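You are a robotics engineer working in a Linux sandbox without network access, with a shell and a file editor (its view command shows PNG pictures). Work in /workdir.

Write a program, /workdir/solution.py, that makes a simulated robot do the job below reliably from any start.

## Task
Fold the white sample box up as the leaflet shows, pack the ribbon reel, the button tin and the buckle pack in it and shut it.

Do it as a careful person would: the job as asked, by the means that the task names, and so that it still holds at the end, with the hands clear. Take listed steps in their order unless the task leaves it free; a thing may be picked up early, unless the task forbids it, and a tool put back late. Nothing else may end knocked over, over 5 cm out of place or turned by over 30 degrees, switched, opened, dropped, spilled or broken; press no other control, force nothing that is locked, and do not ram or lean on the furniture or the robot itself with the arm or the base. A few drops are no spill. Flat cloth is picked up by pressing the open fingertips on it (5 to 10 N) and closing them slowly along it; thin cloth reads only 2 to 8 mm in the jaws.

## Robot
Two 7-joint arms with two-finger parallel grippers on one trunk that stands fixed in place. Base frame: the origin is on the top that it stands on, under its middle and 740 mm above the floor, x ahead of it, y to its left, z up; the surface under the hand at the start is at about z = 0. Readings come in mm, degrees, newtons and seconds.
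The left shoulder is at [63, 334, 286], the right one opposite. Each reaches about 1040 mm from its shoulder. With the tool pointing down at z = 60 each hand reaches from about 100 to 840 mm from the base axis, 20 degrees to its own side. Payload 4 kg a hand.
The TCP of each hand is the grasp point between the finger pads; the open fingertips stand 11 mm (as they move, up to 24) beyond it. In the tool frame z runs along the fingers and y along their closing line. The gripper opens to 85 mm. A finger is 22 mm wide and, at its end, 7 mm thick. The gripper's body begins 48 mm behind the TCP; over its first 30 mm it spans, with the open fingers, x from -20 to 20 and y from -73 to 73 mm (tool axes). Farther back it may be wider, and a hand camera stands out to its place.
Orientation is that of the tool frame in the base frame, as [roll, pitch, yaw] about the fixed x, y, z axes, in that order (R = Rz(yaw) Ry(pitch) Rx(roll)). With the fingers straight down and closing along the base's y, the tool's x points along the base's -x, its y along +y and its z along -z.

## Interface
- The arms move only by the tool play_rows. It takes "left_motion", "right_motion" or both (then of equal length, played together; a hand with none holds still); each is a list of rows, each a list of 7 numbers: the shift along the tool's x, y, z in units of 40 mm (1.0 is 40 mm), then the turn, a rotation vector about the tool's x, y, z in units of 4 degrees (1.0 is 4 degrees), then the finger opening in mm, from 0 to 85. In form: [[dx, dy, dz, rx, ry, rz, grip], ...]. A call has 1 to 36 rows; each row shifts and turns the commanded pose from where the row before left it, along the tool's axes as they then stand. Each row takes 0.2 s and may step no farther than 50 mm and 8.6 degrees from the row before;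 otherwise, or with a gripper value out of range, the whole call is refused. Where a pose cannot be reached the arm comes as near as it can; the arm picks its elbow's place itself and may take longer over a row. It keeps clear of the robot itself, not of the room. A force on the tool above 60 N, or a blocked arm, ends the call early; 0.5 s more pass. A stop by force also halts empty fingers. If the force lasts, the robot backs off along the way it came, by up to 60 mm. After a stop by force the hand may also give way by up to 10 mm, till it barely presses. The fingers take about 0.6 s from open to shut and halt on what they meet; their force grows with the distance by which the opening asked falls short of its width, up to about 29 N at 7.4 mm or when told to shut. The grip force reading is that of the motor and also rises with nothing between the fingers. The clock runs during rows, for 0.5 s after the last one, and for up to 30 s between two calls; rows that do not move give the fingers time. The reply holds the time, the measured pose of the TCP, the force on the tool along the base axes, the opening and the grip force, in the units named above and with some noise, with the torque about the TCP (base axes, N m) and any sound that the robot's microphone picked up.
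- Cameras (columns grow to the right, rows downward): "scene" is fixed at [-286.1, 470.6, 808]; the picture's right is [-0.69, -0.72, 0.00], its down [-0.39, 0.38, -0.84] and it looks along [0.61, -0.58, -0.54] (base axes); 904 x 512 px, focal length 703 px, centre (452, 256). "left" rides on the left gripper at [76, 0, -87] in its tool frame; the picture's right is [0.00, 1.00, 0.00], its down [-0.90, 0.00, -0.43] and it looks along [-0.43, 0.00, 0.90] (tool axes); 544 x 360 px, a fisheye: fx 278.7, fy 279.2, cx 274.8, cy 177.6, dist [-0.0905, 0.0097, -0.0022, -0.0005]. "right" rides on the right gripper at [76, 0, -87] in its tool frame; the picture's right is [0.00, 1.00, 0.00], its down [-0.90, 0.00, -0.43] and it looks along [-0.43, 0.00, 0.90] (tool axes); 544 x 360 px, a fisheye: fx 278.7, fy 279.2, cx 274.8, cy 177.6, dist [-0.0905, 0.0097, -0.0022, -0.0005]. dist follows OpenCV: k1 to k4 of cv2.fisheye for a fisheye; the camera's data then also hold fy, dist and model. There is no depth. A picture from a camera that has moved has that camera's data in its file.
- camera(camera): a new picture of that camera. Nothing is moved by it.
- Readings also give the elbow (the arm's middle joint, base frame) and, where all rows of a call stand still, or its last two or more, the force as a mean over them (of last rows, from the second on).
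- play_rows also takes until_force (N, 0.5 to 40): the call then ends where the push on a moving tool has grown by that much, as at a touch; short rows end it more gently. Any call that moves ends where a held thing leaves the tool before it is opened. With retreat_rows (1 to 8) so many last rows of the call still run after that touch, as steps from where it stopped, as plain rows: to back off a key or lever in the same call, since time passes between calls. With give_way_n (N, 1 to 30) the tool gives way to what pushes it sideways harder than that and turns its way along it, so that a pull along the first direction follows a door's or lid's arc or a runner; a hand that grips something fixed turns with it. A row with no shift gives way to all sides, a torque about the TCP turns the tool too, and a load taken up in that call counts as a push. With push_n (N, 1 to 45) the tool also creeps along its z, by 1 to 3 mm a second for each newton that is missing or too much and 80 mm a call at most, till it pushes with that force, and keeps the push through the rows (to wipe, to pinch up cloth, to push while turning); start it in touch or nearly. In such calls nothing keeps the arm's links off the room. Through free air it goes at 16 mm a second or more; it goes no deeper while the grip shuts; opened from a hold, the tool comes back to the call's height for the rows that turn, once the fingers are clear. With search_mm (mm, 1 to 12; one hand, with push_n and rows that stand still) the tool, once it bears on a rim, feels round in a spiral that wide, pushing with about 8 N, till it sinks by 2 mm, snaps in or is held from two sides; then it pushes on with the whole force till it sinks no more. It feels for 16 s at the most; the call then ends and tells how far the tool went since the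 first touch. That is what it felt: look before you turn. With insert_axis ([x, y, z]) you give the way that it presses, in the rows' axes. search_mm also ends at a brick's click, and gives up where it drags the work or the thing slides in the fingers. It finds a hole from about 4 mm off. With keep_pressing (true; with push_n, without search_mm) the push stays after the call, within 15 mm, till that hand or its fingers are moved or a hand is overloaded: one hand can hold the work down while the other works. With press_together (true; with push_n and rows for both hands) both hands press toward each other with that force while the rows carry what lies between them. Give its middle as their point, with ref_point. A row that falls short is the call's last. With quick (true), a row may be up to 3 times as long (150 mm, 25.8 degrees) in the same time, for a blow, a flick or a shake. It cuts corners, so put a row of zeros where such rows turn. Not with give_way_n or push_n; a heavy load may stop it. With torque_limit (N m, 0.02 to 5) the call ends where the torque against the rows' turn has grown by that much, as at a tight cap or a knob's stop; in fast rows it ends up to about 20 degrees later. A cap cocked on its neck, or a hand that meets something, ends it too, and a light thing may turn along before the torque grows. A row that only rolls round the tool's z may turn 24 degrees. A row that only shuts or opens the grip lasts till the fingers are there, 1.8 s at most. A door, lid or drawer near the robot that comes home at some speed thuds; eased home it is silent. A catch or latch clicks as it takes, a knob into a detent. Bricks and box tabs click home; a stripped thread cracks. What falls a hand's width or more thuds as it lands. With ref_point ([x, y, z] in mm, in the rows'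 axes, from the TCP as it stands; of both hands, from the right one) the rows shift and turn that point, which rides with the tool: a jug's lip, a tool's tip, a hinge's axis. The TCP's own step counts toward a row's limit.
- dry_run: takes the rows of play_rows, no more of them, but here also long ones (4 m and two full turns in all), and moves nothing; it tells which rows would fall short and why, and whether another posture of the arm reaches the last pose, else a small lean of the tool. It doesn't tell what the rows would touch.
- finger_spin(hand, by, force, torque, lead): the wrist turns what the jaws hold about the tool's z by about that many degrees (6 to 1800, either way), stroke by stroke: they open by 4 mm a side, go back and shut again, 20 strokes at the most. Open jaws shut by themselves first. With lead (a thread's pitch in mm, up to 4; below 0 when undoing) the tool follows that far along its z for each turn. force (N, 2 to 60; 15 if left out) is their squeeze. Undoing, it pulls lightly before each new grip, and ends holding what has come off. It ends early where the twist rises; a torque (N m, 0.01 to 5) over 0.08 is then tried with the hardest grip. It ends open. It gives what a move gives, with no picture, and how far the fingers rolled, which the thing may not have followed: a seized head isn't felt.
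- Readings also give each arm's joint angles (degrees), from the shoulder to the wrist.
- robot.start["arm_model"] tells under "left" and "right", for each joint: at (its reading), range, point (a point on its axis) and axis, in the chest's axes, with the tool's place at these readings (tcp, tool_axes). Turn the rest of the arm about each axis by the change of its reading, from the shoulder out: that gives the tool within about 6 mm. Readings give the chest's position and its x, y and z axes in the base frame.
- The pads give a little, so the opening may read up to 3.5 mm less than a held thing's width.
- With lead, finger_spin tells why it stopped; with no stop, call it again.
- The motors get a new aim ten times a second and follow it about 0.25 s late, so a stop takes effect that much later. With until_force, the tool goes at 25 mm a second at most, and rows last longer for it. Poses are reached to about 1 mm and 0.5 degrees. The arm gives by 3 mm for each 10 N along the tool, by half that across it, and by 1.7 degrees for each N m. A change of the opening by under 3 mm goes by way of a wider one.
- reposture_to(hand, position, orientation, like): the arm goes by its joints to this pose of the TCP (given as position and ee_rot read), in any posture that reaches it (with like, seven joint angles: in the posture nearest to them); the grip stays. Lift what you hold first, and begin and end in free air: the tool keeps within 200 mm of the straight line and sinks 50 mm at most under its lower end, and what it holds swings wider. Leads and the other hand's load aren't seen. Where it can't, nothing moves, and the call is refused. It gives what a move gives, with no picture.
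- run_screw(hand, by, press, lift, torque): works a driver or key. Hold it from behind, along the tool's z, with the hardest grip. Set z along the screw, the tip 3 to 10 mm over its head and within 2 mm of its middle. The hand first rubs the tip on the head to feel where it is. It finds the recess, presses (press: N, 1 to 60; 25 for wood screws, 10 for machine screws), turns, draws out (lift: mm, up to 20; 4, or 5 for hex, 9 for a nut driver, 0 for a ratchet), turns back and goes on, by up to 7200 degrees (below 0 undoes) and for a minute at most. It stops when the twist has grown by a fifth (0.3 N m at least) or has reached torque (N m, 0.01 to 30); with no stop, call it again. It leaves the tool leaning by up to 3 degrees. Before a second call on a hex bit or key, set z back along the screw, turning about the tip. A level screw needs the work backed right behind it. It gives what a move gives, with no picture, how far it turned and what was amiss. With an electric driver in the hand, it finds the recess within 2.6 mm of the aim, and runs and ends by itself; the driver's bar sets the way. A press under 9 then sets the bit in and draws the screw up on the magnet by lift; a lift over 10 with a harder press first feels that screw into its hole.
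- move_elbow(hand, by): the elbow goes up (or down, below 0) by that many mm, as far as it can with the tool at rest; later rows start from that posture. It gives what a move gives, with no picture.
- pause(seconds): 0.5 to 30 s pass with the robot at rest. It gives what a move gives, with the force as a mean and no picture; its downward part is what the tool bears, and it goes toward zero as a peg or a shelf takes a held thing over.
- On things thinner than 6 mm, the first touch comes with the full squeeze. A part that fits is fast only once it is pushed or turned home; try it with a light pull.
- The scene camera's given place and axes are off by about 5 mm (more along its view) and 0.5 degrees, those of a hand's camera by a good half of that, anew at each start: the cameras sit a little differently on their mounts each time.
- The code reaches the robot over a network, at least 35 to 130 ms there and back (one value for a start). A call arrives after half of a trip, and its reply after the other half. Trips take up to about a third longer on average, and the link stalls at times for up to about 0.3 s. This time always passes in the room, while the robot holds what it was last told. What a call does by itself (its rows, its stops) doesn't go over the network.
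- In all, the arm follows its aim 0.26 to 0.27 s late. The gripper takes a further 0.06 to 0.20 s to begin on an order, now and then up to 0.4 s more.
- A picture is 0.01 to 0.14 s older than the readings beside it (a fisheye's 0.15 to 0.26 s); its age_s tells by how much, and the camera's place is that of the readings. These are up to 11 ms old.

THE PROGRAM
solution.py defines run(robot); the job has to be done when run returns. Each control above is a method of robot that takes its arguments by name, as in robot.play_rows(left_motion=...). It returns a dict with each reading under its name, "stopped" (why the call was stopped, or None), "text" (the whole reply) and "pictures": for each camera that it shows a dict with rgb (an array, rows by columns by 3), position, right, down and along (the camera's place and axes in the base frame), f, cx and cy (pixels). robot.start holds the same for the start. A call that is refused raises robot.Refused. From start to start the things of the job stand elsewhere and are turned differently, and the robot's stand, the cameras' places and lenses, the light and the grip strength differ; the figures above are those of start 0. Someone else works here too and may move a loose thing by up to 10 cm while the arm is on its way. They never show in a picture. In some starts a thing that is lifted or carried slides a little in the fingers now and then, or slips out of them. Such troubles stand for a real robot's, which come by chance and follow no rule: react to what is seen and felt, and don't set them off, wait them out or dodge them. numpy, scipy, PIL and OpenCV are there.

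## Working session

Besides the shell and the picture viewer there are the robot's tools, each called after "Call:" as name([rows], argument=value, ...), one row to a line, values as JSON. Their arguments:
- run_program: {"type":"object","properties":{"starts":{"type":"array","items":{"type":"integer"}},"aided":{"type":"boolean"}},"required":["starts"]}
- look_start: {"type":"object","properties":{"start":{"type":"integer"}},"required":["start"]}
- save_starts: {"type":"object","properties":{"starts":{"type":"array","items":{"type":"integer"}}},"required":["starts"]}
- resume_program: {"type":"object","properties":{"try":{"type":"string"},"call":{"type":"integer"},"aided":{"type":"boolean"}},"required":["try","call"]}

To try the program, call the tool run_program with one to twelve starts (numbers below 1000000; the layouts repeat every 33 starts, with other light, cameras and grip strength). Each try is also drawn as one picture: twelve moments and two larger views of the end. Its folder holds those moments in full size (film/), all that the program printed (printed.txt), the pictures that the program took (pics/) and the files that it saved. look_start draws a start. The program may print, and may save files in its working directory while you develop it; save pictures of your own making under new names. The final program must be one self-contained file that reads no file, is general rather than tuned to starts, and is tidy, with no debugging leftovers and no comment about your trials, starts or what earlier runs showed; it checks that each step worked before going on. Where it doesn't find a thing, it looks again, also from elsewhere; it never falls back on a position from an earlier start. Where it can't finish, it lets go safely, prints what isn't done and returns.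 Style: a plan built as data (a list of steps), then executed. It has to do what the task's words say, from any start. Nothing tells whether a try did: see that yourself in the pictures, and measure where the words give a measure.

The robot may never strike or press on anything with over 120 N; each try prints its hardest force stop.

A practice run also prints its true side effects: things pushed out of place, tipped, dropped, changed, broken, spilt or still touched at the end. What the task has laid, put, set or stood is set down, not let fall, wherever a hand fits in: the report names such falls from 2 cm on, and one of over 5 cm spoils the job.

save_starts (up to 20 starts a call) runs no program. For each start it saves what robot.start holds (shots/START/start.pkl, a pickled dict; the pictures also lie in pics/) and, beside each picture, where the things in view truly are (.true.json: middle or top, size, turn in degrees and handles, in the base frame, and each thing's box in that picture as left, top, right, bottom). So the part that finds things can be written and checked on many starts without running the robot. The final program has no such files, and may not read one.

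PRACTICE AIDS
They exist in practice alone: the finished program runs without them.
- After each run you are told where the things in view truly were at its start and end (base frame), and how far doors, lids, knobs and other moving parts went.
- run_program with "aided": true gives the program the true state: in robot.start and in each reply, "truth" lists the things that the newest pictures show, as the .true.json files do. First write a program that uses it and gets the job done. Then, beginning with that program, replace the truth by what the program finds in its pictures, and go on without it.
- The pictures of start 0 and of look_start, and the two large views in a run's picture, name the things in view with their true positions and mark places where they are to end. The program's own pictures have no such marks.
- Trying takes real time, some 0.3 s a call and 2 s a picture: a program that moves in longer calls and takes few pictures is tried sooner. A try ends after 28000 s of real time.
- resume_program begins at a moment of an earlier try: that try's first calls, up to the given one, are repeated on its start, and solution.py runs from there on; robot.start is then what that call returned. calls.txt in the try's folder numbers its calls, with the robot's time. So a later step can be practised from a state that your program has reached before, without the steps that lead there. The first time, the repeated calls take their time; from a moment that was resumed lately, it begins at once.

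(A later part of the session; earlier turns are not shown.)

```bash
cd /workdir; cat dev/b_ways.py; cat dev/z_dev.py
```

```text
# ---------------------------------------------------------------- ways to do a stroke

class Way:
    """One way to do a stroke: named runs of poses (p, R, gap) in the box frame, and what speaks against it."""

    def __init__(self, cost, hands=HANDS, pick=None, **runs):
        self.cost, self.hands, self.pick, self.runs = cost, hands, pick, runs
        poses = [pose for run in runs.values() for pose in run[:-1:3] + run[-1:]]
        self.start = poses[0]
        self.P, self.R, gaps = (np.array(column) for column in zip(*poses))
        self.centres = hand_centres(self.P, self.R, gaps)


class Finger:
    """The part of a hand that pushes toward a side: the pad of one finger, or the narrow side of the shut fingers."""

    def __init__(self, toward, roll, back=0, gap=0, side=0, foremost=False):
        self.gap = float(gap)
        self.R = turn(toward * side) @ turn(np.cross(toward, Z) * back) @ downward(bearing(toward) + roll)
        ahead = toward @ self.R
        if roll % 180:
            edge = [(x, (1 if foremost else -1) * np.sign(ahead[1]) * gap / 2, tip_length(gap)) for x in (-11, 11)]
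        else:
            edge = [(11 * np.sign(ahead[0]), y, tip_length(gap)) for y in (-7, 7)]
        edge = np.array(edge) @ self.R.T
        self.reach = edge.mean(0)
        self.reach[2] = edge[:, 2].min()

    def at(self, point):
        return point - self.reach, self.R, self.gap


def lowest_tip(R, gap):
    """How far the fingertips reach below the TCP."""
    return -min((R @ vec(x, y, tip_length(gap)))[2] for x in (-11, 11) for y in (-gap / 2 - 7, gap / 2 + 7))


def clear_of(ways, card, margin=4, skip=0):
    """The ways whose hand, but for its first balls, keeps off these points."""
    tree = cKDTree(card)
    return [w for w in ways if (tree.query(w.centres[:, skip:])[0] - HAND_RADII[skip:]).min() > margin]


def swung(outward, angle):
    return cos(angle) * outward + sin(angle) * Z


def on_panel(crease, outward, angle, radius):
    """A point on the back of a panel that is bent up by angle."""
    return crease + radius * swung(outward, angle) + CARD / 2 * swung(outward, angle - 90)


def hold_ways(points, leans=(0, 12, 24, 36)):
    """Ways to press on the card with the shut fingers."""
    ways = []
    for lean in leans:
        for toward in np.arange(0, 360, 30) if lean else [0]:
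            for roll in np.arange(0, 360, 45):
                R = downward(toward + roll, lean * heading(toward))
                back = lowest_tip(R, 0) * Z - R[:, 2] * vec(24, 24, 0)
                ways += [Way(lean / 20, down=[(p + back - h * R[:, 2], R, 0.0) for h in (40, 0)]) for p in points]
    return ways


def lift_runs(finger, crease, outward, width, arc):
    """Down beside a flat panel's edge, against it, and up with it; arc lists angles and how far to press in at each."""
    foot = crease * vec(1, 1, 0) + width * outward
    return dict(near=[finger.at(foot + 12 * outward + 25 * Z), finger.at(foot + 7 * outward + 4 * Z)],
                lift=[finger.at(crease + (width - by) * swung(outward, a) - CARD / 2 * Z) for a, by in [(0, 0), *arc]])


def fold_ways(name, places, up_to):
    """Ways to lift a flat panel by its edge and to bend it over."""
    _, middle, outward, outline = PANELS[name]
    width = ((outline - middle[:2]) @ outward[:2]).max()
    ways = []
    for shift, roll in product(places, (90, -90)):
        crease = middle + CARD / 2 * Z + shift * np.cross(Z, outward)
        wide, narrow = Finger(-outward, roll, 4.5, 60), Finger(-outward, roll, 10, 36)
        over = [wide.at(crease + (width - 2) * cos(42) * part * outward + (width - 14) * Z) for part in (0.65, 0.25)]
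        over += [narrow.at(on_panel(crease, outward, a, width - 11)) for a in np.r_[95:up_to - 4:10, up_to]]
        away = over[-2:1:-2] + [(over[2][0] + 30 * Z + 10 * outward, *over[2][1:])]
        ways.append(Way(0, **lift_runs(wide, crease, outward, width, [(14, 0.7), (28, 1.3), (42, 2)]), over=over, away=away))
    return ways


def ear_ways(name):
    """Ways to sweep an ear of a standing side round to the inside."""
    side, _, end, _ = PANELS[name]
    outward = PANELS[side][2]
    hinge = (HALF_W - 0.7) * outward + EAR_Y * end
    angles = np.r_[-60:148:15, 148, 123, 98, 80, 65]
    heights = np.r_[np.interp(angles[:-4], (0, 60, 110, 148), (12, 14, 28, 17)), 12, 10, 8, 7]
    ways = []
    for yaw in np.arange(0, 360, 45):
        R = downward(yaw)
        corners = np.array([(x, y, 0) for x in (-11, 11) for y in (-9, 9)]) @ R.T
        sweep = []
        for a, height, radius in zip(angles, heights, np.interp(angles, (60, 105), (45, 38))):
            lengthwise, ahead = cos(a) * end - sin(a) * outward, -cos(a) * outward - sin(a) * end
            point = hinge + radius * lengthwise - (CARD / 2 + (corners @ ahead).max()) * ahead
            sweep.append((point + (height + 24) * Z, R, 0.0))
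        near = [(sweep[0][0] + 8 * outward - 10 * end + h * Z, R, 0.0) for h in (50, 0)]
        ways.append(Way(0, near=near, sweep=sweep[:-4], away=sweep[-4:] + [(sweep[-1][0] + 60 * Z, R, 0.0)]))
    return ways


def front_run(x, roll, points, foremost=True):
    """Poses in which a pad is at points (y, z, lean back, gap) before or behind the front wall."""
    return [Finger(Y, roll, back, gap, foremost=foremost).at(vec(x, y, z)) for y, z, back, gap in points]


def curl_ways():
    """Ways to lift the front wall by its far edge, to stand it up against the ears and to bend its top over them."""
    ways = []
    for x, roll in product((0, -20, 20), (90, -90)):
        def run(back, gap, *points):
            return front_run(x, roll, [(y, z, back, gap) for y, z in points], False)
        ways.append(Way(
            abs(x) / 20, above=run(4.5, 60, (-209, 100)),
            **lift_runs(Finger(Y, roll, 4.5, 60), vec(x, -HALF_D, CARD / 2), -Y, -HALF_D - INNER_END,
                        [(6, 0.6), (12, 1.2), (19, 1.9), (25, 2.5), (31, 3), (37, 3.5), (44, 2), (50, 0)]),
            down=run(4.5, 60, (-184, 57), (-209, 46), (-209, 130)),
            curl=run(10, 0, (-225, 100), (-215, 6), (-194, 6), (-188, 23), (-179, 40), (-167, 56), (-154, 71), (-138, 83),
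                     (-118, 89), (-96, 92), (-72, 91), (-60, 82), (-53, 69), (-50, 55), (-50, 48)),
            away=run(10, 0, (-53, 69), (-72, 93), (-108, 115), (-150, 130))))
    return ways


def lock_ways():
    """Ways to roll the inner wall down between the fingers, to pinch it home by its very edge and to press its
    tabs in.  The runs that lead to the pinch start from a wall that is curled, that has sprung open again, or that stands."""
    ways = []
    for x, roll in product((0, -20, 20), (90, -90)):
        def run(*points, foremost=True):
            return front_run(x, roll, points, foremost)
        ways.append(Way(
            abs(x) / 20,
            curled=run((-150, 115, 10, 50), (-135, 80, 10, 50), (-112, 84, 12, 50), (-94, 87, 15, 50), (-72, 86, 20, 50),
                       (-58, 78, 20, 50), (-49, 68, 20, 50), (-45, 56, 20, 50), (-46, 46, 18, 46), (-49, 36, 14, 42),
                       (-51, 24, 9, 39)),
            sprung=run((-140, 90, 25, 46), (-128, 40, 25, 46), (-108, 44, 25, 46), (-90, 46, 22, 46), (-88, 44, 8, 42),
                       (-88, 32, 0, 36), (-88, 20, 0, 36), foremost=False),
            standing=run((-53, 80, 0, 36), (-53, 20, 0, 36)),
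            down=run((-53, 13, 4, 36), (-53, 2, 2, 36)),
            pinch=run(*[(gap - 89.5, 3, 2, gap) for gap in (30, 24, 18, 12)], (-84, 3, 2, 0)),
            top=[front_run(at, roll, [(-79, 64, 0, 0)])[0] for at in (x, -45, 45)]))
    return ways


BACK_CREASE, LID_HINGE = vec(0, HALF_D, CARD / 2), vec(0, HALF_D, CARD / 2 + WALL)
LID_LENGTH = FLAP_Y - LID_Y


def swing_ways():
    """Ways to take the lid by its flap and to swing it upright; the pull keeps its own crease straight."""
    ways = []
    for x, yaw, side in product((0, -40, 40), (0, 180), (0, -20, 20)):
        R = downward(yaw, side * X)

        def at(angle, gap, by=np.zeros(3)):
            crease = BACK_CREASE + x * X + (WALL + LID_LENGTH + 1.5) * swung(Y, angle)
            return crease + by + 16 * Z - 24 * R[:, 2], R, float(gap)
        ways.append(Way(abs(side) / 20, near=[at(0, 56, vec(0, 8, 50)), at(0, 56, 8 * Y)], grip=[at(0, 0)],
                        swing=[at(a, 0) for a in np.linspace(7.5, 90, 12)],
                        away=[at(a, 0) for a in (80, 70, 60, 50)] + [at(50, 60)] * 5 + [at(50, 60, 50 * Z)]))
    return ways


def push_ways():
    """Ways to get behind the open lid and to push it over, nearer and nearer to its hinge."""
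    ways = []
    for x, roll, side in product((0, -45, 45), (0, 180), (0, -20, 20)):
        finger = Finger(-Y, roll, 10, side=side)

        def behind(angle, by=-3 * Y):
            depth = 30 + max(0, angle - 50) / 2
            end = BACK_CREASE + x * X + (WALL + LID_LENGTH + CARD / 2) * swung(Y, angle)
            return finger.at(end - depth * swung(Y, 80) + by)

        def on_lid(*points):
            return [finger.at(on_panel(LID_HINGE + x * X, Y, a, radius)) for a, radius in points]
        ways.append(Way(
            abs(side) / 20, near=[behind(30, vec(0, 45, 110)), behind(30, vec(0, 45, 0))],
            up=[behind(a) for a in range(30, 81, 10)] + on_lid((90, 114), (100, 109), (110, 90), (116, 65), (122, 45)),
            over=on_lid((130, 42), (140, 42)), lower=on_lid((150, 44), (156, 45), (161, 46)),
            tuck=on_lid((165, 46), (169, 46), (172, 46)), home=on_lid((176, 46), (181, 46)), front=on_lid((180, 130))))
    return ways


def guide_ways():
    """Ways to hold the box by the top of its front wall and then to bend the lid's flap in over that wall."""
    crease = LID_HINGE + LID_LENGTH * swung(Y, 162)
    ways = []
    for x, roll, back, side in product((0, -35, 35), (0, 180, 90, -90), (25, 35), (0, -20, 20)):
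        finger = Finger(Y, roll, back, side=side)
        R, thick = finger.R, 7 * Y * (roll % 180 > 0)
        hold = vec(x, -83, WALL + CARD + lowest_tip(R, 0)) - R[:, 2] * vec(24, 24, 0)
        sweep = [finger.at(on_panel(crease + x * X, Y, a, 30) - thick) for a in np.arange(190, 268, 11)]
        ways.append(Way((back - 25 + abs(side) + roll % 180 / 4) / 20, down=[(hold - h * R[:, 2], R, 0.0) for h in (40, 0)],
                        ready=[(sweep[0][0] - 50 * Y, R, 0.0)], guide=sweep))
    return ways


def grip_way(middle, yaw, lean, gap, cost=0.0, **options):
    """Down round a low thing whose underside is at middle; the tool leans about its closing line."""
    R = downward(yaw, lean * heading(yaw))
    p = middle + 16 * Z
    p = p + R[:, 2] * (middle[2] + 3 + lowest_tip(R, gap - 16) - p[2]) / R[2, 2]
    return Way(cost, down=[(p + 70 * Z, R, float(gap)), (p, R, float(gap))], **options)


def wall_ways(angles):
    """Ways to take the box by a standing wall."""
    ways = []
    for name in ("left side", "right side", "front"):
        _, middle, outward, _ = PANELS[name]
        lengthwise = np.cross(Z, outward)
        for shift, roll, lean in product((0, -45, 45), (0, 180), (0, -25, 25)) if angles.get(name, 0) > 70 else ():
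            R = downward(bearing(lengthwise) + roll, lean * lengthwise)
            p = middle - 3.4 * outward * (name == "front") + shift * lengthwise + 28 * Z - 24 * R[:, 2]
            ways.append(Way(abs(lean) / 25 + abs(shift) / 90, down=[(p + 55 * Z, R, 30.0), (p, R, 30.0)]))
    return ways


# ================================================================ development glue
import pickle, base64, traceback, sys
np.set_printoptions(precision=1, suppress=True, linewidth=220)
SHORT = {"front wall": "front", "wall top": "top", "inner wall": "inner", "back wall": "back", "lid flap": "flap",
         "left lid wing": "left wing", "right lid wing": "right wing", "": "box"}
LOG, LOOKS, DEV = open("log.txt", "w"), [], {}
def log(*a): print(*a, file=LOG, flush=True)
def abbr(n): return ''.join(w[0] for w in n.split()) if ' ' in n else n


class Spy:
    def __init__(self, robot, count=0):
        self.r, self.count, self.T, self.Refused, self.start, self.told, self.pics = robot, count, {}, robot.Refused, robot.start, {}, []
        self.keep(robot.start)

    def keep(self, reply):
        self.seen = set()
        for t in reply.get("truth") or []:
            n = t["name"].replace("white sample box", "").strip()
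            self.T[SHORT.get(n, n)] = t
            self.seen.add(SHORT.get(n, n))

    def true_box(self):
        b = self.T.get("box")
        return vec(*b["centre"][:2], b["yaw"]) if b else None

    def __getattr__(self, name):
        def call(**k):
            reply = getattr(self.r, name)(**k)
            self.count += 1
            self.keep(reply)
            if name == "dry_run":
                if "short" in reply["text"] or not DEV.get("dry"): log("  DRY", reply["text"][:200]); DEV["dry"] = 1
                return reply
            if name == "camera":
                self.pics.append(self.count)
                return reply
            job = DEV["job"]; f = sys._getframe(1); names = []
            while f and len(names) < 3:
                if f.f_code.co_name not in ("play", "shift", "wrapped", "call"): names.append(f.f_code.co_name)
                f = f.f_back
            s = f"  [{self.count} t{reply['clock']:.0f}] {'<'.join(names[:2])}"
            for hand in HANDS:
                if hand + "_motion" in k or name == "pause" and not (job.held and job.held[0] == hand):
                    F = vec(*reply.get(hand + "_mean force", reply[hand + "_contact_force"]))
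                    s += f" {hand[0].upper()}{unplace(job.box, vec(*reply[hand + '_position']))} F{F @ spin(job.box[2])} g{reply[hand + '_finger_gap']:.0f}"
            off = [round(np.linalg.norm(posture(h, vec(*reply[h + '_position'])[None], Rotation.from_euler('xyz', reply[h + '_ee_rot'], degrees=True).as_matrix()[None])[1][0] - reply[h + '_elbow'])) for h in HANDS]
            if max(off) > 60 or name == "move_elbow": s += f" E{off[0]}/{off[1]}"
            if job.held: s += f" H{reply[job.held[0] + '_contact_force'][2]:.0f}"
            if reply.get("heard"): s += f" HEARD {reply['heard']}"
            if reply.get("stopped"): s += " touch" if "as was asked" in reply["stopped"] else " STOP " + reply["stopped"][:110]
            m = re.search(r"\(row[^)]*short[^)]*\)", reply["text"]) or re.search(r".{0,50}(short|could not|can't).{0,50}", reply["text"])
            if m: s += " TEXT " + m[0][:90]; DEV["short"] = DEV.get("short", 0) + 1
            if "would meet" in reply["text"]:
                keep, job.arms.reply = job.arms.reply, reply
                a, b = (job.arms.centres(h)[0] for h in HANDS); job.arms.reply = keep
                G = cdist(a, b) - ARM_RADII - ARM_RADII[:, None]; s += f" BALLS {G.min():.0f} {np.unravel_index(G.argmin(), G.shape)}".replace("np.int64", "")
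                s += " elbow off " + str([round(np.linalg.norm(posture(h, *(x[None] for x in (vec(*reply[h + '_position']), Rotation.from_euler('xyz', reply[h + '_ee_rot'], degrees=True).as_matrix())))[1][0] - reply[h + '_elbow'])) for h in HANDS])
            ch = {n: t["now"] for n, t in self.T.items() if "now" in t and abs(t["now"] - self.told.get(n, 0)) > 1.5}
            self.told.update(ch)
            s += " | " + " ".join(f"{abbr(n)}={a:.0f}" for n, a in ch.items())
            if "box" in self.seen:
                b = self.true_box()
                if np.abs(b - self.told.get("_", 0)).max() > 2.5: s += f" box{b}"; self.told["_"] = b
                if self.T["box"]["tilt"] > 1: s += f" tilt{self.T['box']['tilt']}"
            log(s)
            return reply
        return call


def wrap_method(cls, name, before=None, after=None):
    plain = getattr(cls, name)
    def wrapped(self, *a, **k):
        token = before(self, *a, **k) if before else None
        try:
            out = plain(self, *a, **k)
        except (Trouble, Moved) as e:
            if not getattr(e, "told", 0): e.told = 1; log(f"!! {name}: {type(e).__name__} {e}"); DEV["troubles"].append(f"{DEV['spy'].count}:{DEV.get('step')}:{str(e)[:40] or 'moved'}")
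            raise
        if after: after(self, out, token, *a, **k)
        return out
    setattr(cls, name, wrapped)


def before_fit(sight, views):
    spy = DEV["spy"]
    LOOKS.append(dict(count=spy.count, calls=[v.call for v in views], cams=[v.camera for v in views], balls=[v.balls for v in views], state=sight.state.copy(), spread=sight.spread.copy(),
                      green=dict(sight.table_green), T=dict(spy.T), seen=set(spy.seen), step=DEV.get("step")))
    return sight.box
def after_fit(sight, out, old, views):
    spy = DEV["spy"]; b = spy.true_box(); s = f"  fit@{spy.count} share {out[0]:.2f} n{out[1]} moved{sight.box - old} sd{np.sqrt(np.diag(sight.spread)[:3])}"
    if b is not None and "box" in spy.seen:
        e = sight.box - b; e[2] = wrap(e[2]); s += f" ERR{e}"; DEV["err"].append(np.hypot(*e[:2]))
        s += " " + " ".join(f"{abbr(n)}:{a:.0f}/{spy.T[n]['now']:.0f}" for n, a in sight.angles.items() if n in spy.seen and abs(a - spy.T[n]["now"]) > 6)
    log(s)
wrap_method(Sight, "fit", before_fit, after_fit)
wrap_method(Sight, "favours", None, lambda s, out, t, *a: log(f"  favours {out:.2f}"))
wrap_method(Sight, "search", lambda s, *a: s.box, lambda s, out, t, *a: log(f"  search moved {s.box - t}"))
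def after_likely(s, out, t, views, cands):
    if cands: log("  likeliest", out, "true", {n: round(DEV["spy"].T[n]["now"]) for n in cands[0] if n in DEV["spy"].T})
wrap_method(Sight, "likeliest", None, after_likely)
def after_thing(s, out, t, views, name, *a):
    T = DEV["spy"].T.get(name)
    log(f"  find {name}@{DEV['spy'].count} {out[0]} score {out[1]:.2f}", T and f"true {T['centre']} yaw {T['yaw']} tilt {T['tilt']}")
wrap_method(Sight, "find_thing", None, after_thing)
def after_view(v, out, t, camera, data, balls): v.call, v.balls = DEV["spy"].count, balls
wrap_method(View, "__init__", None, after_view)
def before_step(job, step):
    DEV["step"] = abbr(step.name) + step.action[0]; log(f"== {step} at call {DEV['spy'].count}, box {job.box}")
for action in ("fold", "tuck_in", "curl", "lock", "swing_up", "shut", "pack"): wrap_method(Job, action, before_step)
def before_slide(job, legs):
    DEV["step"] = "slide"; DEV["slides"] += 1; log("== slide", *[f"{h} {g.P[-1]} {p[0]}->{p[-1]} ({len(p)})" for h, g, p in legs])
wrap_method(Job, "slide", before_slide)
def save_state(job, todo):
    spy = DEV["spy"]
    state = dict(count=spy.count, T=spy.T, clock=job.arms.reply['clock'], sight={k: v for k, v in job.sight.__dict__.items() if k != 'room'}, room=DEV["room"], angles=job.angles, loose=job.loose, packed=job.packed,
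                 placed=job.placed, held=job.held and job.held[0], gap=job.arms.gap, todo=[str(s) for s in todo])
    pickle.dump(state, open(f"state{spy.count:04d}.pkl", "wb")); pickle.dump(LOOKS, open("looks.pkl", "wb"))
    if DEV.get("until") and DEV["until"](job, todo): raise SystemExit
wrap_method(Job, "next_step", save_state)
def keep_room(room, *a): DEV["room"] = a
wrap_method(Room, "__init__", keep_room)
final_run, plain_init, plain_survey, plain_plan = run, Job.__init__, Job.survey, make_plan


def run(robot):
    global make_plan
    state = pickle.loads(base64.b64decode(STATE[min(STATE, key=lambda t: abs(t - robot.start["clock"] * 1.01))])) if STATE and robot.start["clock"] > 1 else None
    spy = Spy(robot, state["count"] if state else 0)
    DEV.update(spy=spy, troubles=[], err=[0], slides=0)
    def init(job, robot):
        plain_init(job, robot); DEV["job"] = job
        if state:
            spy.T = {**state["T"], **spy.T}
            job.sight.__dict__.update(state["sight"]); job.room = job.sight.room = Room(*state["room"]); job.arms.gap = state["gap"]
            job.angles, job.loose, job.packed, job.placed = (state[k] for k in ("angles", "loose", "packed", "placed"))
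            job.held = state["held"] and (state["held"], None)
            job.survey = lambda: None
    Job.__init__ = init
    if state: make_plan = lambda: [s for s in plain_plan() if str(s) in state["todo"] or s.name == "front" and "roll and lock: front" in state["todo"]]
    try:
        final_run(spy)
    except SystemExit:
        pass
    except Exception:
        log(traceback.format_exc()); print(traceback.format_exc()[-500:])
    pickle.dump(LOOKS, open("looks.pkl", "wb"))
    print(f"calls {spy.count} t{DEV['job'].arms.reply['clock']:.0f} cpu{time.process_time():.0f} slides {DEV['slides']} maxerr {max(DEV['err']):.1f} short {DEV.get('short', 0)}", *DEV["troubles"][:8], sep="; ")
```

```bash
cd /workdir; cat dev/e_plan.py
```

```text
# ---------------------------------------------------------------- the plan

class Step:
    """What is done to which part, the ways for the working hand and for the one that holds the box down,
    the creases' angles on the way, the angles afterwards and those that the card may spring back to."""

    def __init__(self, stage, action, name, ways=(), holds=(), through=(), result=(), states=()):
        self.stage, self.action, self.name = stage, action, name
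        self.ways, self.holds, self.through, self.result, self.states = ways, holds, through, dict(result), states
        self.swept, self.troubles = np.zeros((0, 3)), 0

    def __str__(self):
        return f"{self.action.replace('_', ' ')}: {self.name}"


def raised(angles, variants=({},)):
    """The card that stands off the table in any of some variants of the creases' angles."""
    card = np.vstack([card_points({**angles, **variant}) for variant in variants])
    return card[card[:, 2] > 8]


def make_plan():
    """The steps in order.  Those of one stage may be taken in any order."""
    def holds(*points):
        return hold_ways([vec(x, y, CARD) for x, y in points])

    def bending(name, *angles):
        return [{name: a} for a in angles]

    def square(*names):
        return dict.fromkeys(names, 90)

    floor = holds((0, 0), (0, 50), (0, -50), (-45, 0), (45, 0))
    rear = holds((0, 50), (-40, 50), (40, 50))
    lid = holds((0, 220), (0, 170), (0, 265), (-45, 220), (45, 220))
    wall_top = guide_ways()
    ears = [name for name in PANELS if "ear" in name]
    rolling = [dict(front=a, top=15, inner=10) for a in (0, 25, 50, 80)]
    front_states = bending("front", 0, 8, 16, 24, 32, 41, 50, 60) + [square("front", "top", "inner")]
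    lid_states = [dict(back=b, lid=l) for b in range(0, 89, 8) for l in range(-8, b + 9, 8)]
    plan = [
        *(Step(1, "fold", f"{s} side", fold_ways(f"{s} side", (0, -40, 40), 161), floor,
               bending(f"{s} side", 30, 60, 90, 115, 140, 165), {f"{s} side": 92, f"{s} front ear": -42, f"{s} back ear": -42})
          for s in HANDS),
        *(Step(2, "tuck_in", ear, ear_ways(ear), floor, bending(ear, -42, 0, 45, 90), {ear: 84}) for ear in ears),
        Step(3, "curl", "front", curl_ways(), rear, rolling, dict(front=50, top=53, inner=0), front_states),
        Step(4, "lock", "front", lock_ways(), rear, rolling,
             square("front", "top", "inner", "left side", "right side", "left front ear", "right front ear"), front_states),
        *(Step(5, "fold", f"{s} wing", fold_ways(f"{s} wing", (0, -25, 25), 170), lid,
               bending(f"{s} wing", 30, 60, 90, 115, 140, 165), {f"{s} wing": 96}) for s in HANDS),
        Step(5, "fold", "flap", fold_ways("flap", (0, -40, 40), 150), lid, bending("flap", 30, 60, 90, 115, 140), {"flap": 84}),
        Step(6, "swing_up", "back", swing_ways(), holds(*product((0, -45, 45), (-45, -20))),
             [dict(back=0.9 * a, lid=0.13 * a, flap=90 - a) for a in (15, 30, 45, 60, 75, 90)],
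             dict(back=40, lid=0, flap=55), lid_states),
        *(Step(7 + i, "pack", name, states=lid_states) for i, name in enumerate(THINGS)),
        Step(10, "shut", "lid", push_ways(), wall_top, [dict(back=75, lid=25), dict(back=90, lid=50, flap=63)],
             square("back", "lid", "flap", "left wing", "right wing", "left back ear", "right back ear"), lid_states),
    ]
    for step in plan:
        angles = {name: a for s in plan if s.stage <= step.stage and s is not step for name, a in s.result.items()}
        if step.through:
            states = np.array([card_points({**angles, **variant}, BORDERS) for variant in step.through])
            step.swept = states[(np.ptp(states, axis=0).max(1) > 5) & (states[..., 2] > 8)]
            step.holds = clear_of(step.holds, raised(angles, step.through), 4, FINGER_BALLS * (step.holds is wall_top))
    return plan


# ---------------------------------------------------------------- choosing hands, ways and the box's place

def shortfall(value, wanted):
    """What it costs to have less room than wanted; with none at all it can't be done."""
    return np.where(value > 0, 4 * np.clip(1 - value / wanted, 0, 1) ** 2, np.inf)


def rate(hand, ways, pose, room, skip=0):
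    """For a hand and the ways' frame at pose: (cost, way, balls of the arm) of those that can be done, best first."""
    ways = [way for way in ways if hand in way.hands]
    if not ways:
        return []
    sizes = np.array([len(way.P) for way in ways])
    joints, elbow, _ = posture(hand, place(pose, np.vstack([w.P for w in ways])), spin(pose[2]) @ np.vstack([w.R for w in ways]))
    cost = vec(*[w.cost for w in ways]) + shortfall(np.minimum.reduceat(joints, sizes.cumsum() - sizes), 30)
    live = np.isfinite(cost)
    if not live.any():
        return []
    ways, elbow, sizes = [w for w, ok in zip(ways, live) if ok], elbow[live.repeat(sizes)], sizes[live]
    balls = arm_centres(hand, place(pose, np.vstack([w.centres for w in ways])), elbow)
    footing = np.where(balls[:, :2, 2] < 16, room.on_table(balls[:, :2]) + 5, np.inf).min(1)
    margins = np.minimum(room.clearance(balls, skip), footing) - 10
    cost = cost[live] + shortfall(np.minimum.reduceat(margins, sizes.cumsum() - sizes), 30)
    rated = zip(cost, ways, np.split(balls, sizes.cumsum()[:-1]))
    return sorted((entry for entry in rated if np.isfinite(entry[0])), key=lambda entry: entry[0])


def choose(step, pose, room, held=None, roughly=False):
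    """The cheapest (cost, working hand, way, hold) for a step; held = (hand, hold) costs less, as it is there."""
    best = (np.inf, None, None, None)
    if (room.look_up(room.space, place(pose, step.swept)) < 4).any():
        return best
    for hand in HANDS:
        strokes = rate(hand, step.ways, pose, room)[:4 if roughly else None]
        if not strokes or strokes[0][0] >= best[0]:
            continue
        if not step.holds:
            best = (strokes[0][0], hand, strokes[0][1], None)
            continue
        holds = rate(other(hand), step.holds[::len(step.holds) // 90 + 1 if roughly else 1], pose, room)
        if held and held[0] != hand and held[1] in step.holds:
            holds += [(-3, hold, balls) for _, hold, balls in rate(held[0], [held[1]], pose, room)]
        hold_costs, hold_balls = vec(*[h[0] for h in holds]), np.array([h[2][-1] for h in holds])
        for cost, way, balls in strokes:
            hopeful = np.flatnonzero(cost + hold_costs < best[0])
            for some in np.array_split(hopeful, len(hopeful) // 20 + 1):
                some = some[cost + hold_costs[some] < best[0]]
                if len(some):
                    total = cost + hold_costs[some] + shortfall(ball_gap(hold_balls[some], ARM_RADII, balls, ARM_RADII) - 25, 30)
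                    if total.min() < best[0]:
                        best = (total.min(), hand, way, holds[some[total.argmin()]][1])
    return best


def worth(steps, pose, room):
    """What is gained with the box at pose: by the next steps that can be done there, and a little by later ones."""
    gain, last_stage = 0.0, np.inf
    for step in steps:
        if step.stage > last_stage and gain == 0:
            break
        cost = choose(step, pose, room, roughly=True)[0]
        gain += max(GAIN - cost, 0) * (1 if step.stage <= last_stage else 0.3)
        if cost >= GAIN:
            last_stage = min(last_stage, step.stage)
    return gain


GAIN = 10.0
GRID_STEP, GRID_CELLS = vec(20, 20, 5), np.array([26, 26, 36])
BORNE = np.c_[np.vstack([oblong(150, 130), [(0, 150)]]), np.zeros(5)]


def slides(pose, angles, room, turning):
    """The poses that the box can be slid to, the effort of each and the index of the pose before it."""
    cells = GRID_CELLS * (1, 1, turning)
    shape = 2 * cells + 1
    poses = pose + (np.indices(shape).reshape(3, -1).T - cells) * GRID_STEP
    start = len(poses) // 2
    card = np.vstack([np.unique(np.round(card_points(angles, BORDERS) / 3) * 3, axis=0), np.c_[oblong(70, 70), [10] * 4]])
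    margin = room.on_table(place_each(poses, BORNE)).min(1)
    for some in np.array_split(np.r_[start, np.flatnonzero(margin > 0)], 40):
        margin[some] = np.minimum(margin[some], room.card_clearance(poses[some], card))
    away = np.linalg.norm((poses - pose) / GRID_STEP, axis=1)
    free = margin > np.minimum(8, margin[start] - 3 + 2 * away)
    effort = 1 + 4 * np.clip(1 - margin / 35, 0, 2) ** 2
    index = np.pad(np.where(free, np.arange(len(poses)), -1).reshape(shape), 1, constant_values=-1)
    graph = sparse.csr_matrix((len(poses), len(poses)))
    for move in list(product((-1, 0, 1), repeat=3))[:13]:
        a, b = index.ravel(), np.roll(index, move, (0, 1, 2)).ravel()
        a, b = a[(a >= 0) & (b >= 0)], b[(a >= 0) & (b >= 0)]
        graph += sparse.csr_matrix(((effort[a] + effort[b]) / 2 * np.linalg.norm(move), (a, b)), graph.shape)
    return poses, *dijkstra(graph, directed=False, indices=start, return_predecessors=True)


def best_slide(steps, pose, angles, room, random):
    """The legs by which to slide the box to the best place for the next steps; or None, if it is best left.
    With no wall to take it by, it is dragged just so far that one can be put up."""
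    grips = wall_ways(angles)
    poses, effort, before = slides(pose, angles, room, bool(grips))
    within = np.flatnonzero(np.isfinite(effort))
    tree, values = cKDTree(poses[within] / GRID_STEP), {}

    def value(at, bother):
        gain = worth(steps, at, room) if grips else max(worth([step], at, room) for step in steps[:2])
        return gain - bother if gain > 0 else -np.inf

    def weigh(nodes):
        values.update({n: value(poses[n], 4 + effort[n] / 12 if grips else 1 + effort[n] / 3) for n in set(nodes) - set(values)})

    def best_nodes(count):
        return sorted(values, key=values.get, reverse=True)[:count]

    likely = 1 / (effort[within] + 10)
    for _ in range(4):
        weigh(random.choice(within, 300, p=likely / likely.sum()))
        if np.isfinite(max(values.values())):
            break
    for spread in (4, 3, 2, 1.5, 1):
        around = poses[best_nodes(5)].repeat(7, 0) / GRID_STEP
        weigh(within[tree.query(around + spread * random.normal(size=around.shape))[1]])
    staying = value(pose, 0)
    grips = grips or hold_ways([vec(x, y, CARD) for x, y in product((0, -40, 40), (70, 30, 0))], (0, 12))
    for node in best_nodes(25):
        path = [node]
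        while before[path[-1]] >= 0:
            path.append(before[path[-1]])
        path = poses[path[::-1]]
        path[1:-1] = (path[:-2] + 2 * path[1:-1] + path[2:]) / 4
        legs = values[node] > staying and cut_up(path, grips, angles, room)
        if legs:
            return legs
    return None


def cut_up(path, grips, angles, room):
    """Cuts a path of the box into legs (hand, grip, poses of the box), each as long as one grip lasts."""
    grips = clear_of(grips, card_points(angles), 3, 6)
    costs = {}
    for hand, grip in product(HANDS, grips):
        P, R = place_each(path, grip.P[-1:])[:, 0], spin(path[:, 2]) @ grip.R[-1]
        joints, elbow, _ = posture(hand, P, R)
        margin = room.clearance(arm_centres(hand, place_each(path, grip.centres[-1]), elbow)) - 10
        costs[hand, grip] = grip.cost + shortfall(joints - 8, 30) + shortfall(margin, 30)
    legs, at = [], 0
    while at < len(path) - 1:
        def gain(key):
            worst = np.maximum.accumulate(costs[key][at:])
            gains = np.arange(len(worst)) + 5 * (np.arange(len(worst)) == len(worst) - 1) - 2 * worst
            return gains[1:].max(), at + 1 + gains[1:].argmax()
        key = max(costs, key=gain)
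        value, end = gain(key)
        if not np.isfinite(value):
            return None
        legs.append((*key, path[at:end + 1]))
        at = end
    return legs


SLOTS = {"ribbon reel": vec(-44, -9, CARD), "button tin": vec(44, -9, CARD), "buckle pack": vec(0, 40, CARD)}


def carry_ways(name, thing, base, around, card, room):
    """Ways to set a thing down in the box, each with a way to pick it up, in its own frame, at the same lean.
    around are points of the base frame and card points of the box frame to keep clear of."""
    half = THINGS[name].max(0)
    round_ = len(THINGS[name]) > 4
    ways = []
    for hand, lean, across in product(HANDS, (0, -18, 18, -34, 34), (0,) if round_ else (0, 1)):
        gap = min(2 * half[across] + 24, 85)
        yaws = np.arange(0, 360, 15) if round_ else vec(90, 270) + 90 * across
        picks = [grip_way(base * Z, yaw, lean, gap, abs(lean) / 12 + 2.5 * across) for yaw in yaws]
        for cost, pick, _ in rate(hand, clear_of(picks, unplace(thing, around), 2), thing, room, 6)[:1]:
            ways += [grip_way(SLOTS[name], yaw, lean, 2 * half[across] + 8, cost + abs(sin(yaw)) * round_, hands=[hand], pick=pick)
                     for yaw in (np.arange(0, 360, 45) if round_ else vec(0, 180) + 90 * across)]
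    return clear_of(ways, card, 2)


def thing_points(name, pose, base):
    outline = THINGS[name]
    rim = np.vstack([along([*a, 0], [*b, 0], 6) for a, b in zip(outline, np.roll(outline, -1, 0))])
    return place(pose, np.vstack([rim + (base + h) * Z for h in (6, THING_HEIGHT)]))
```

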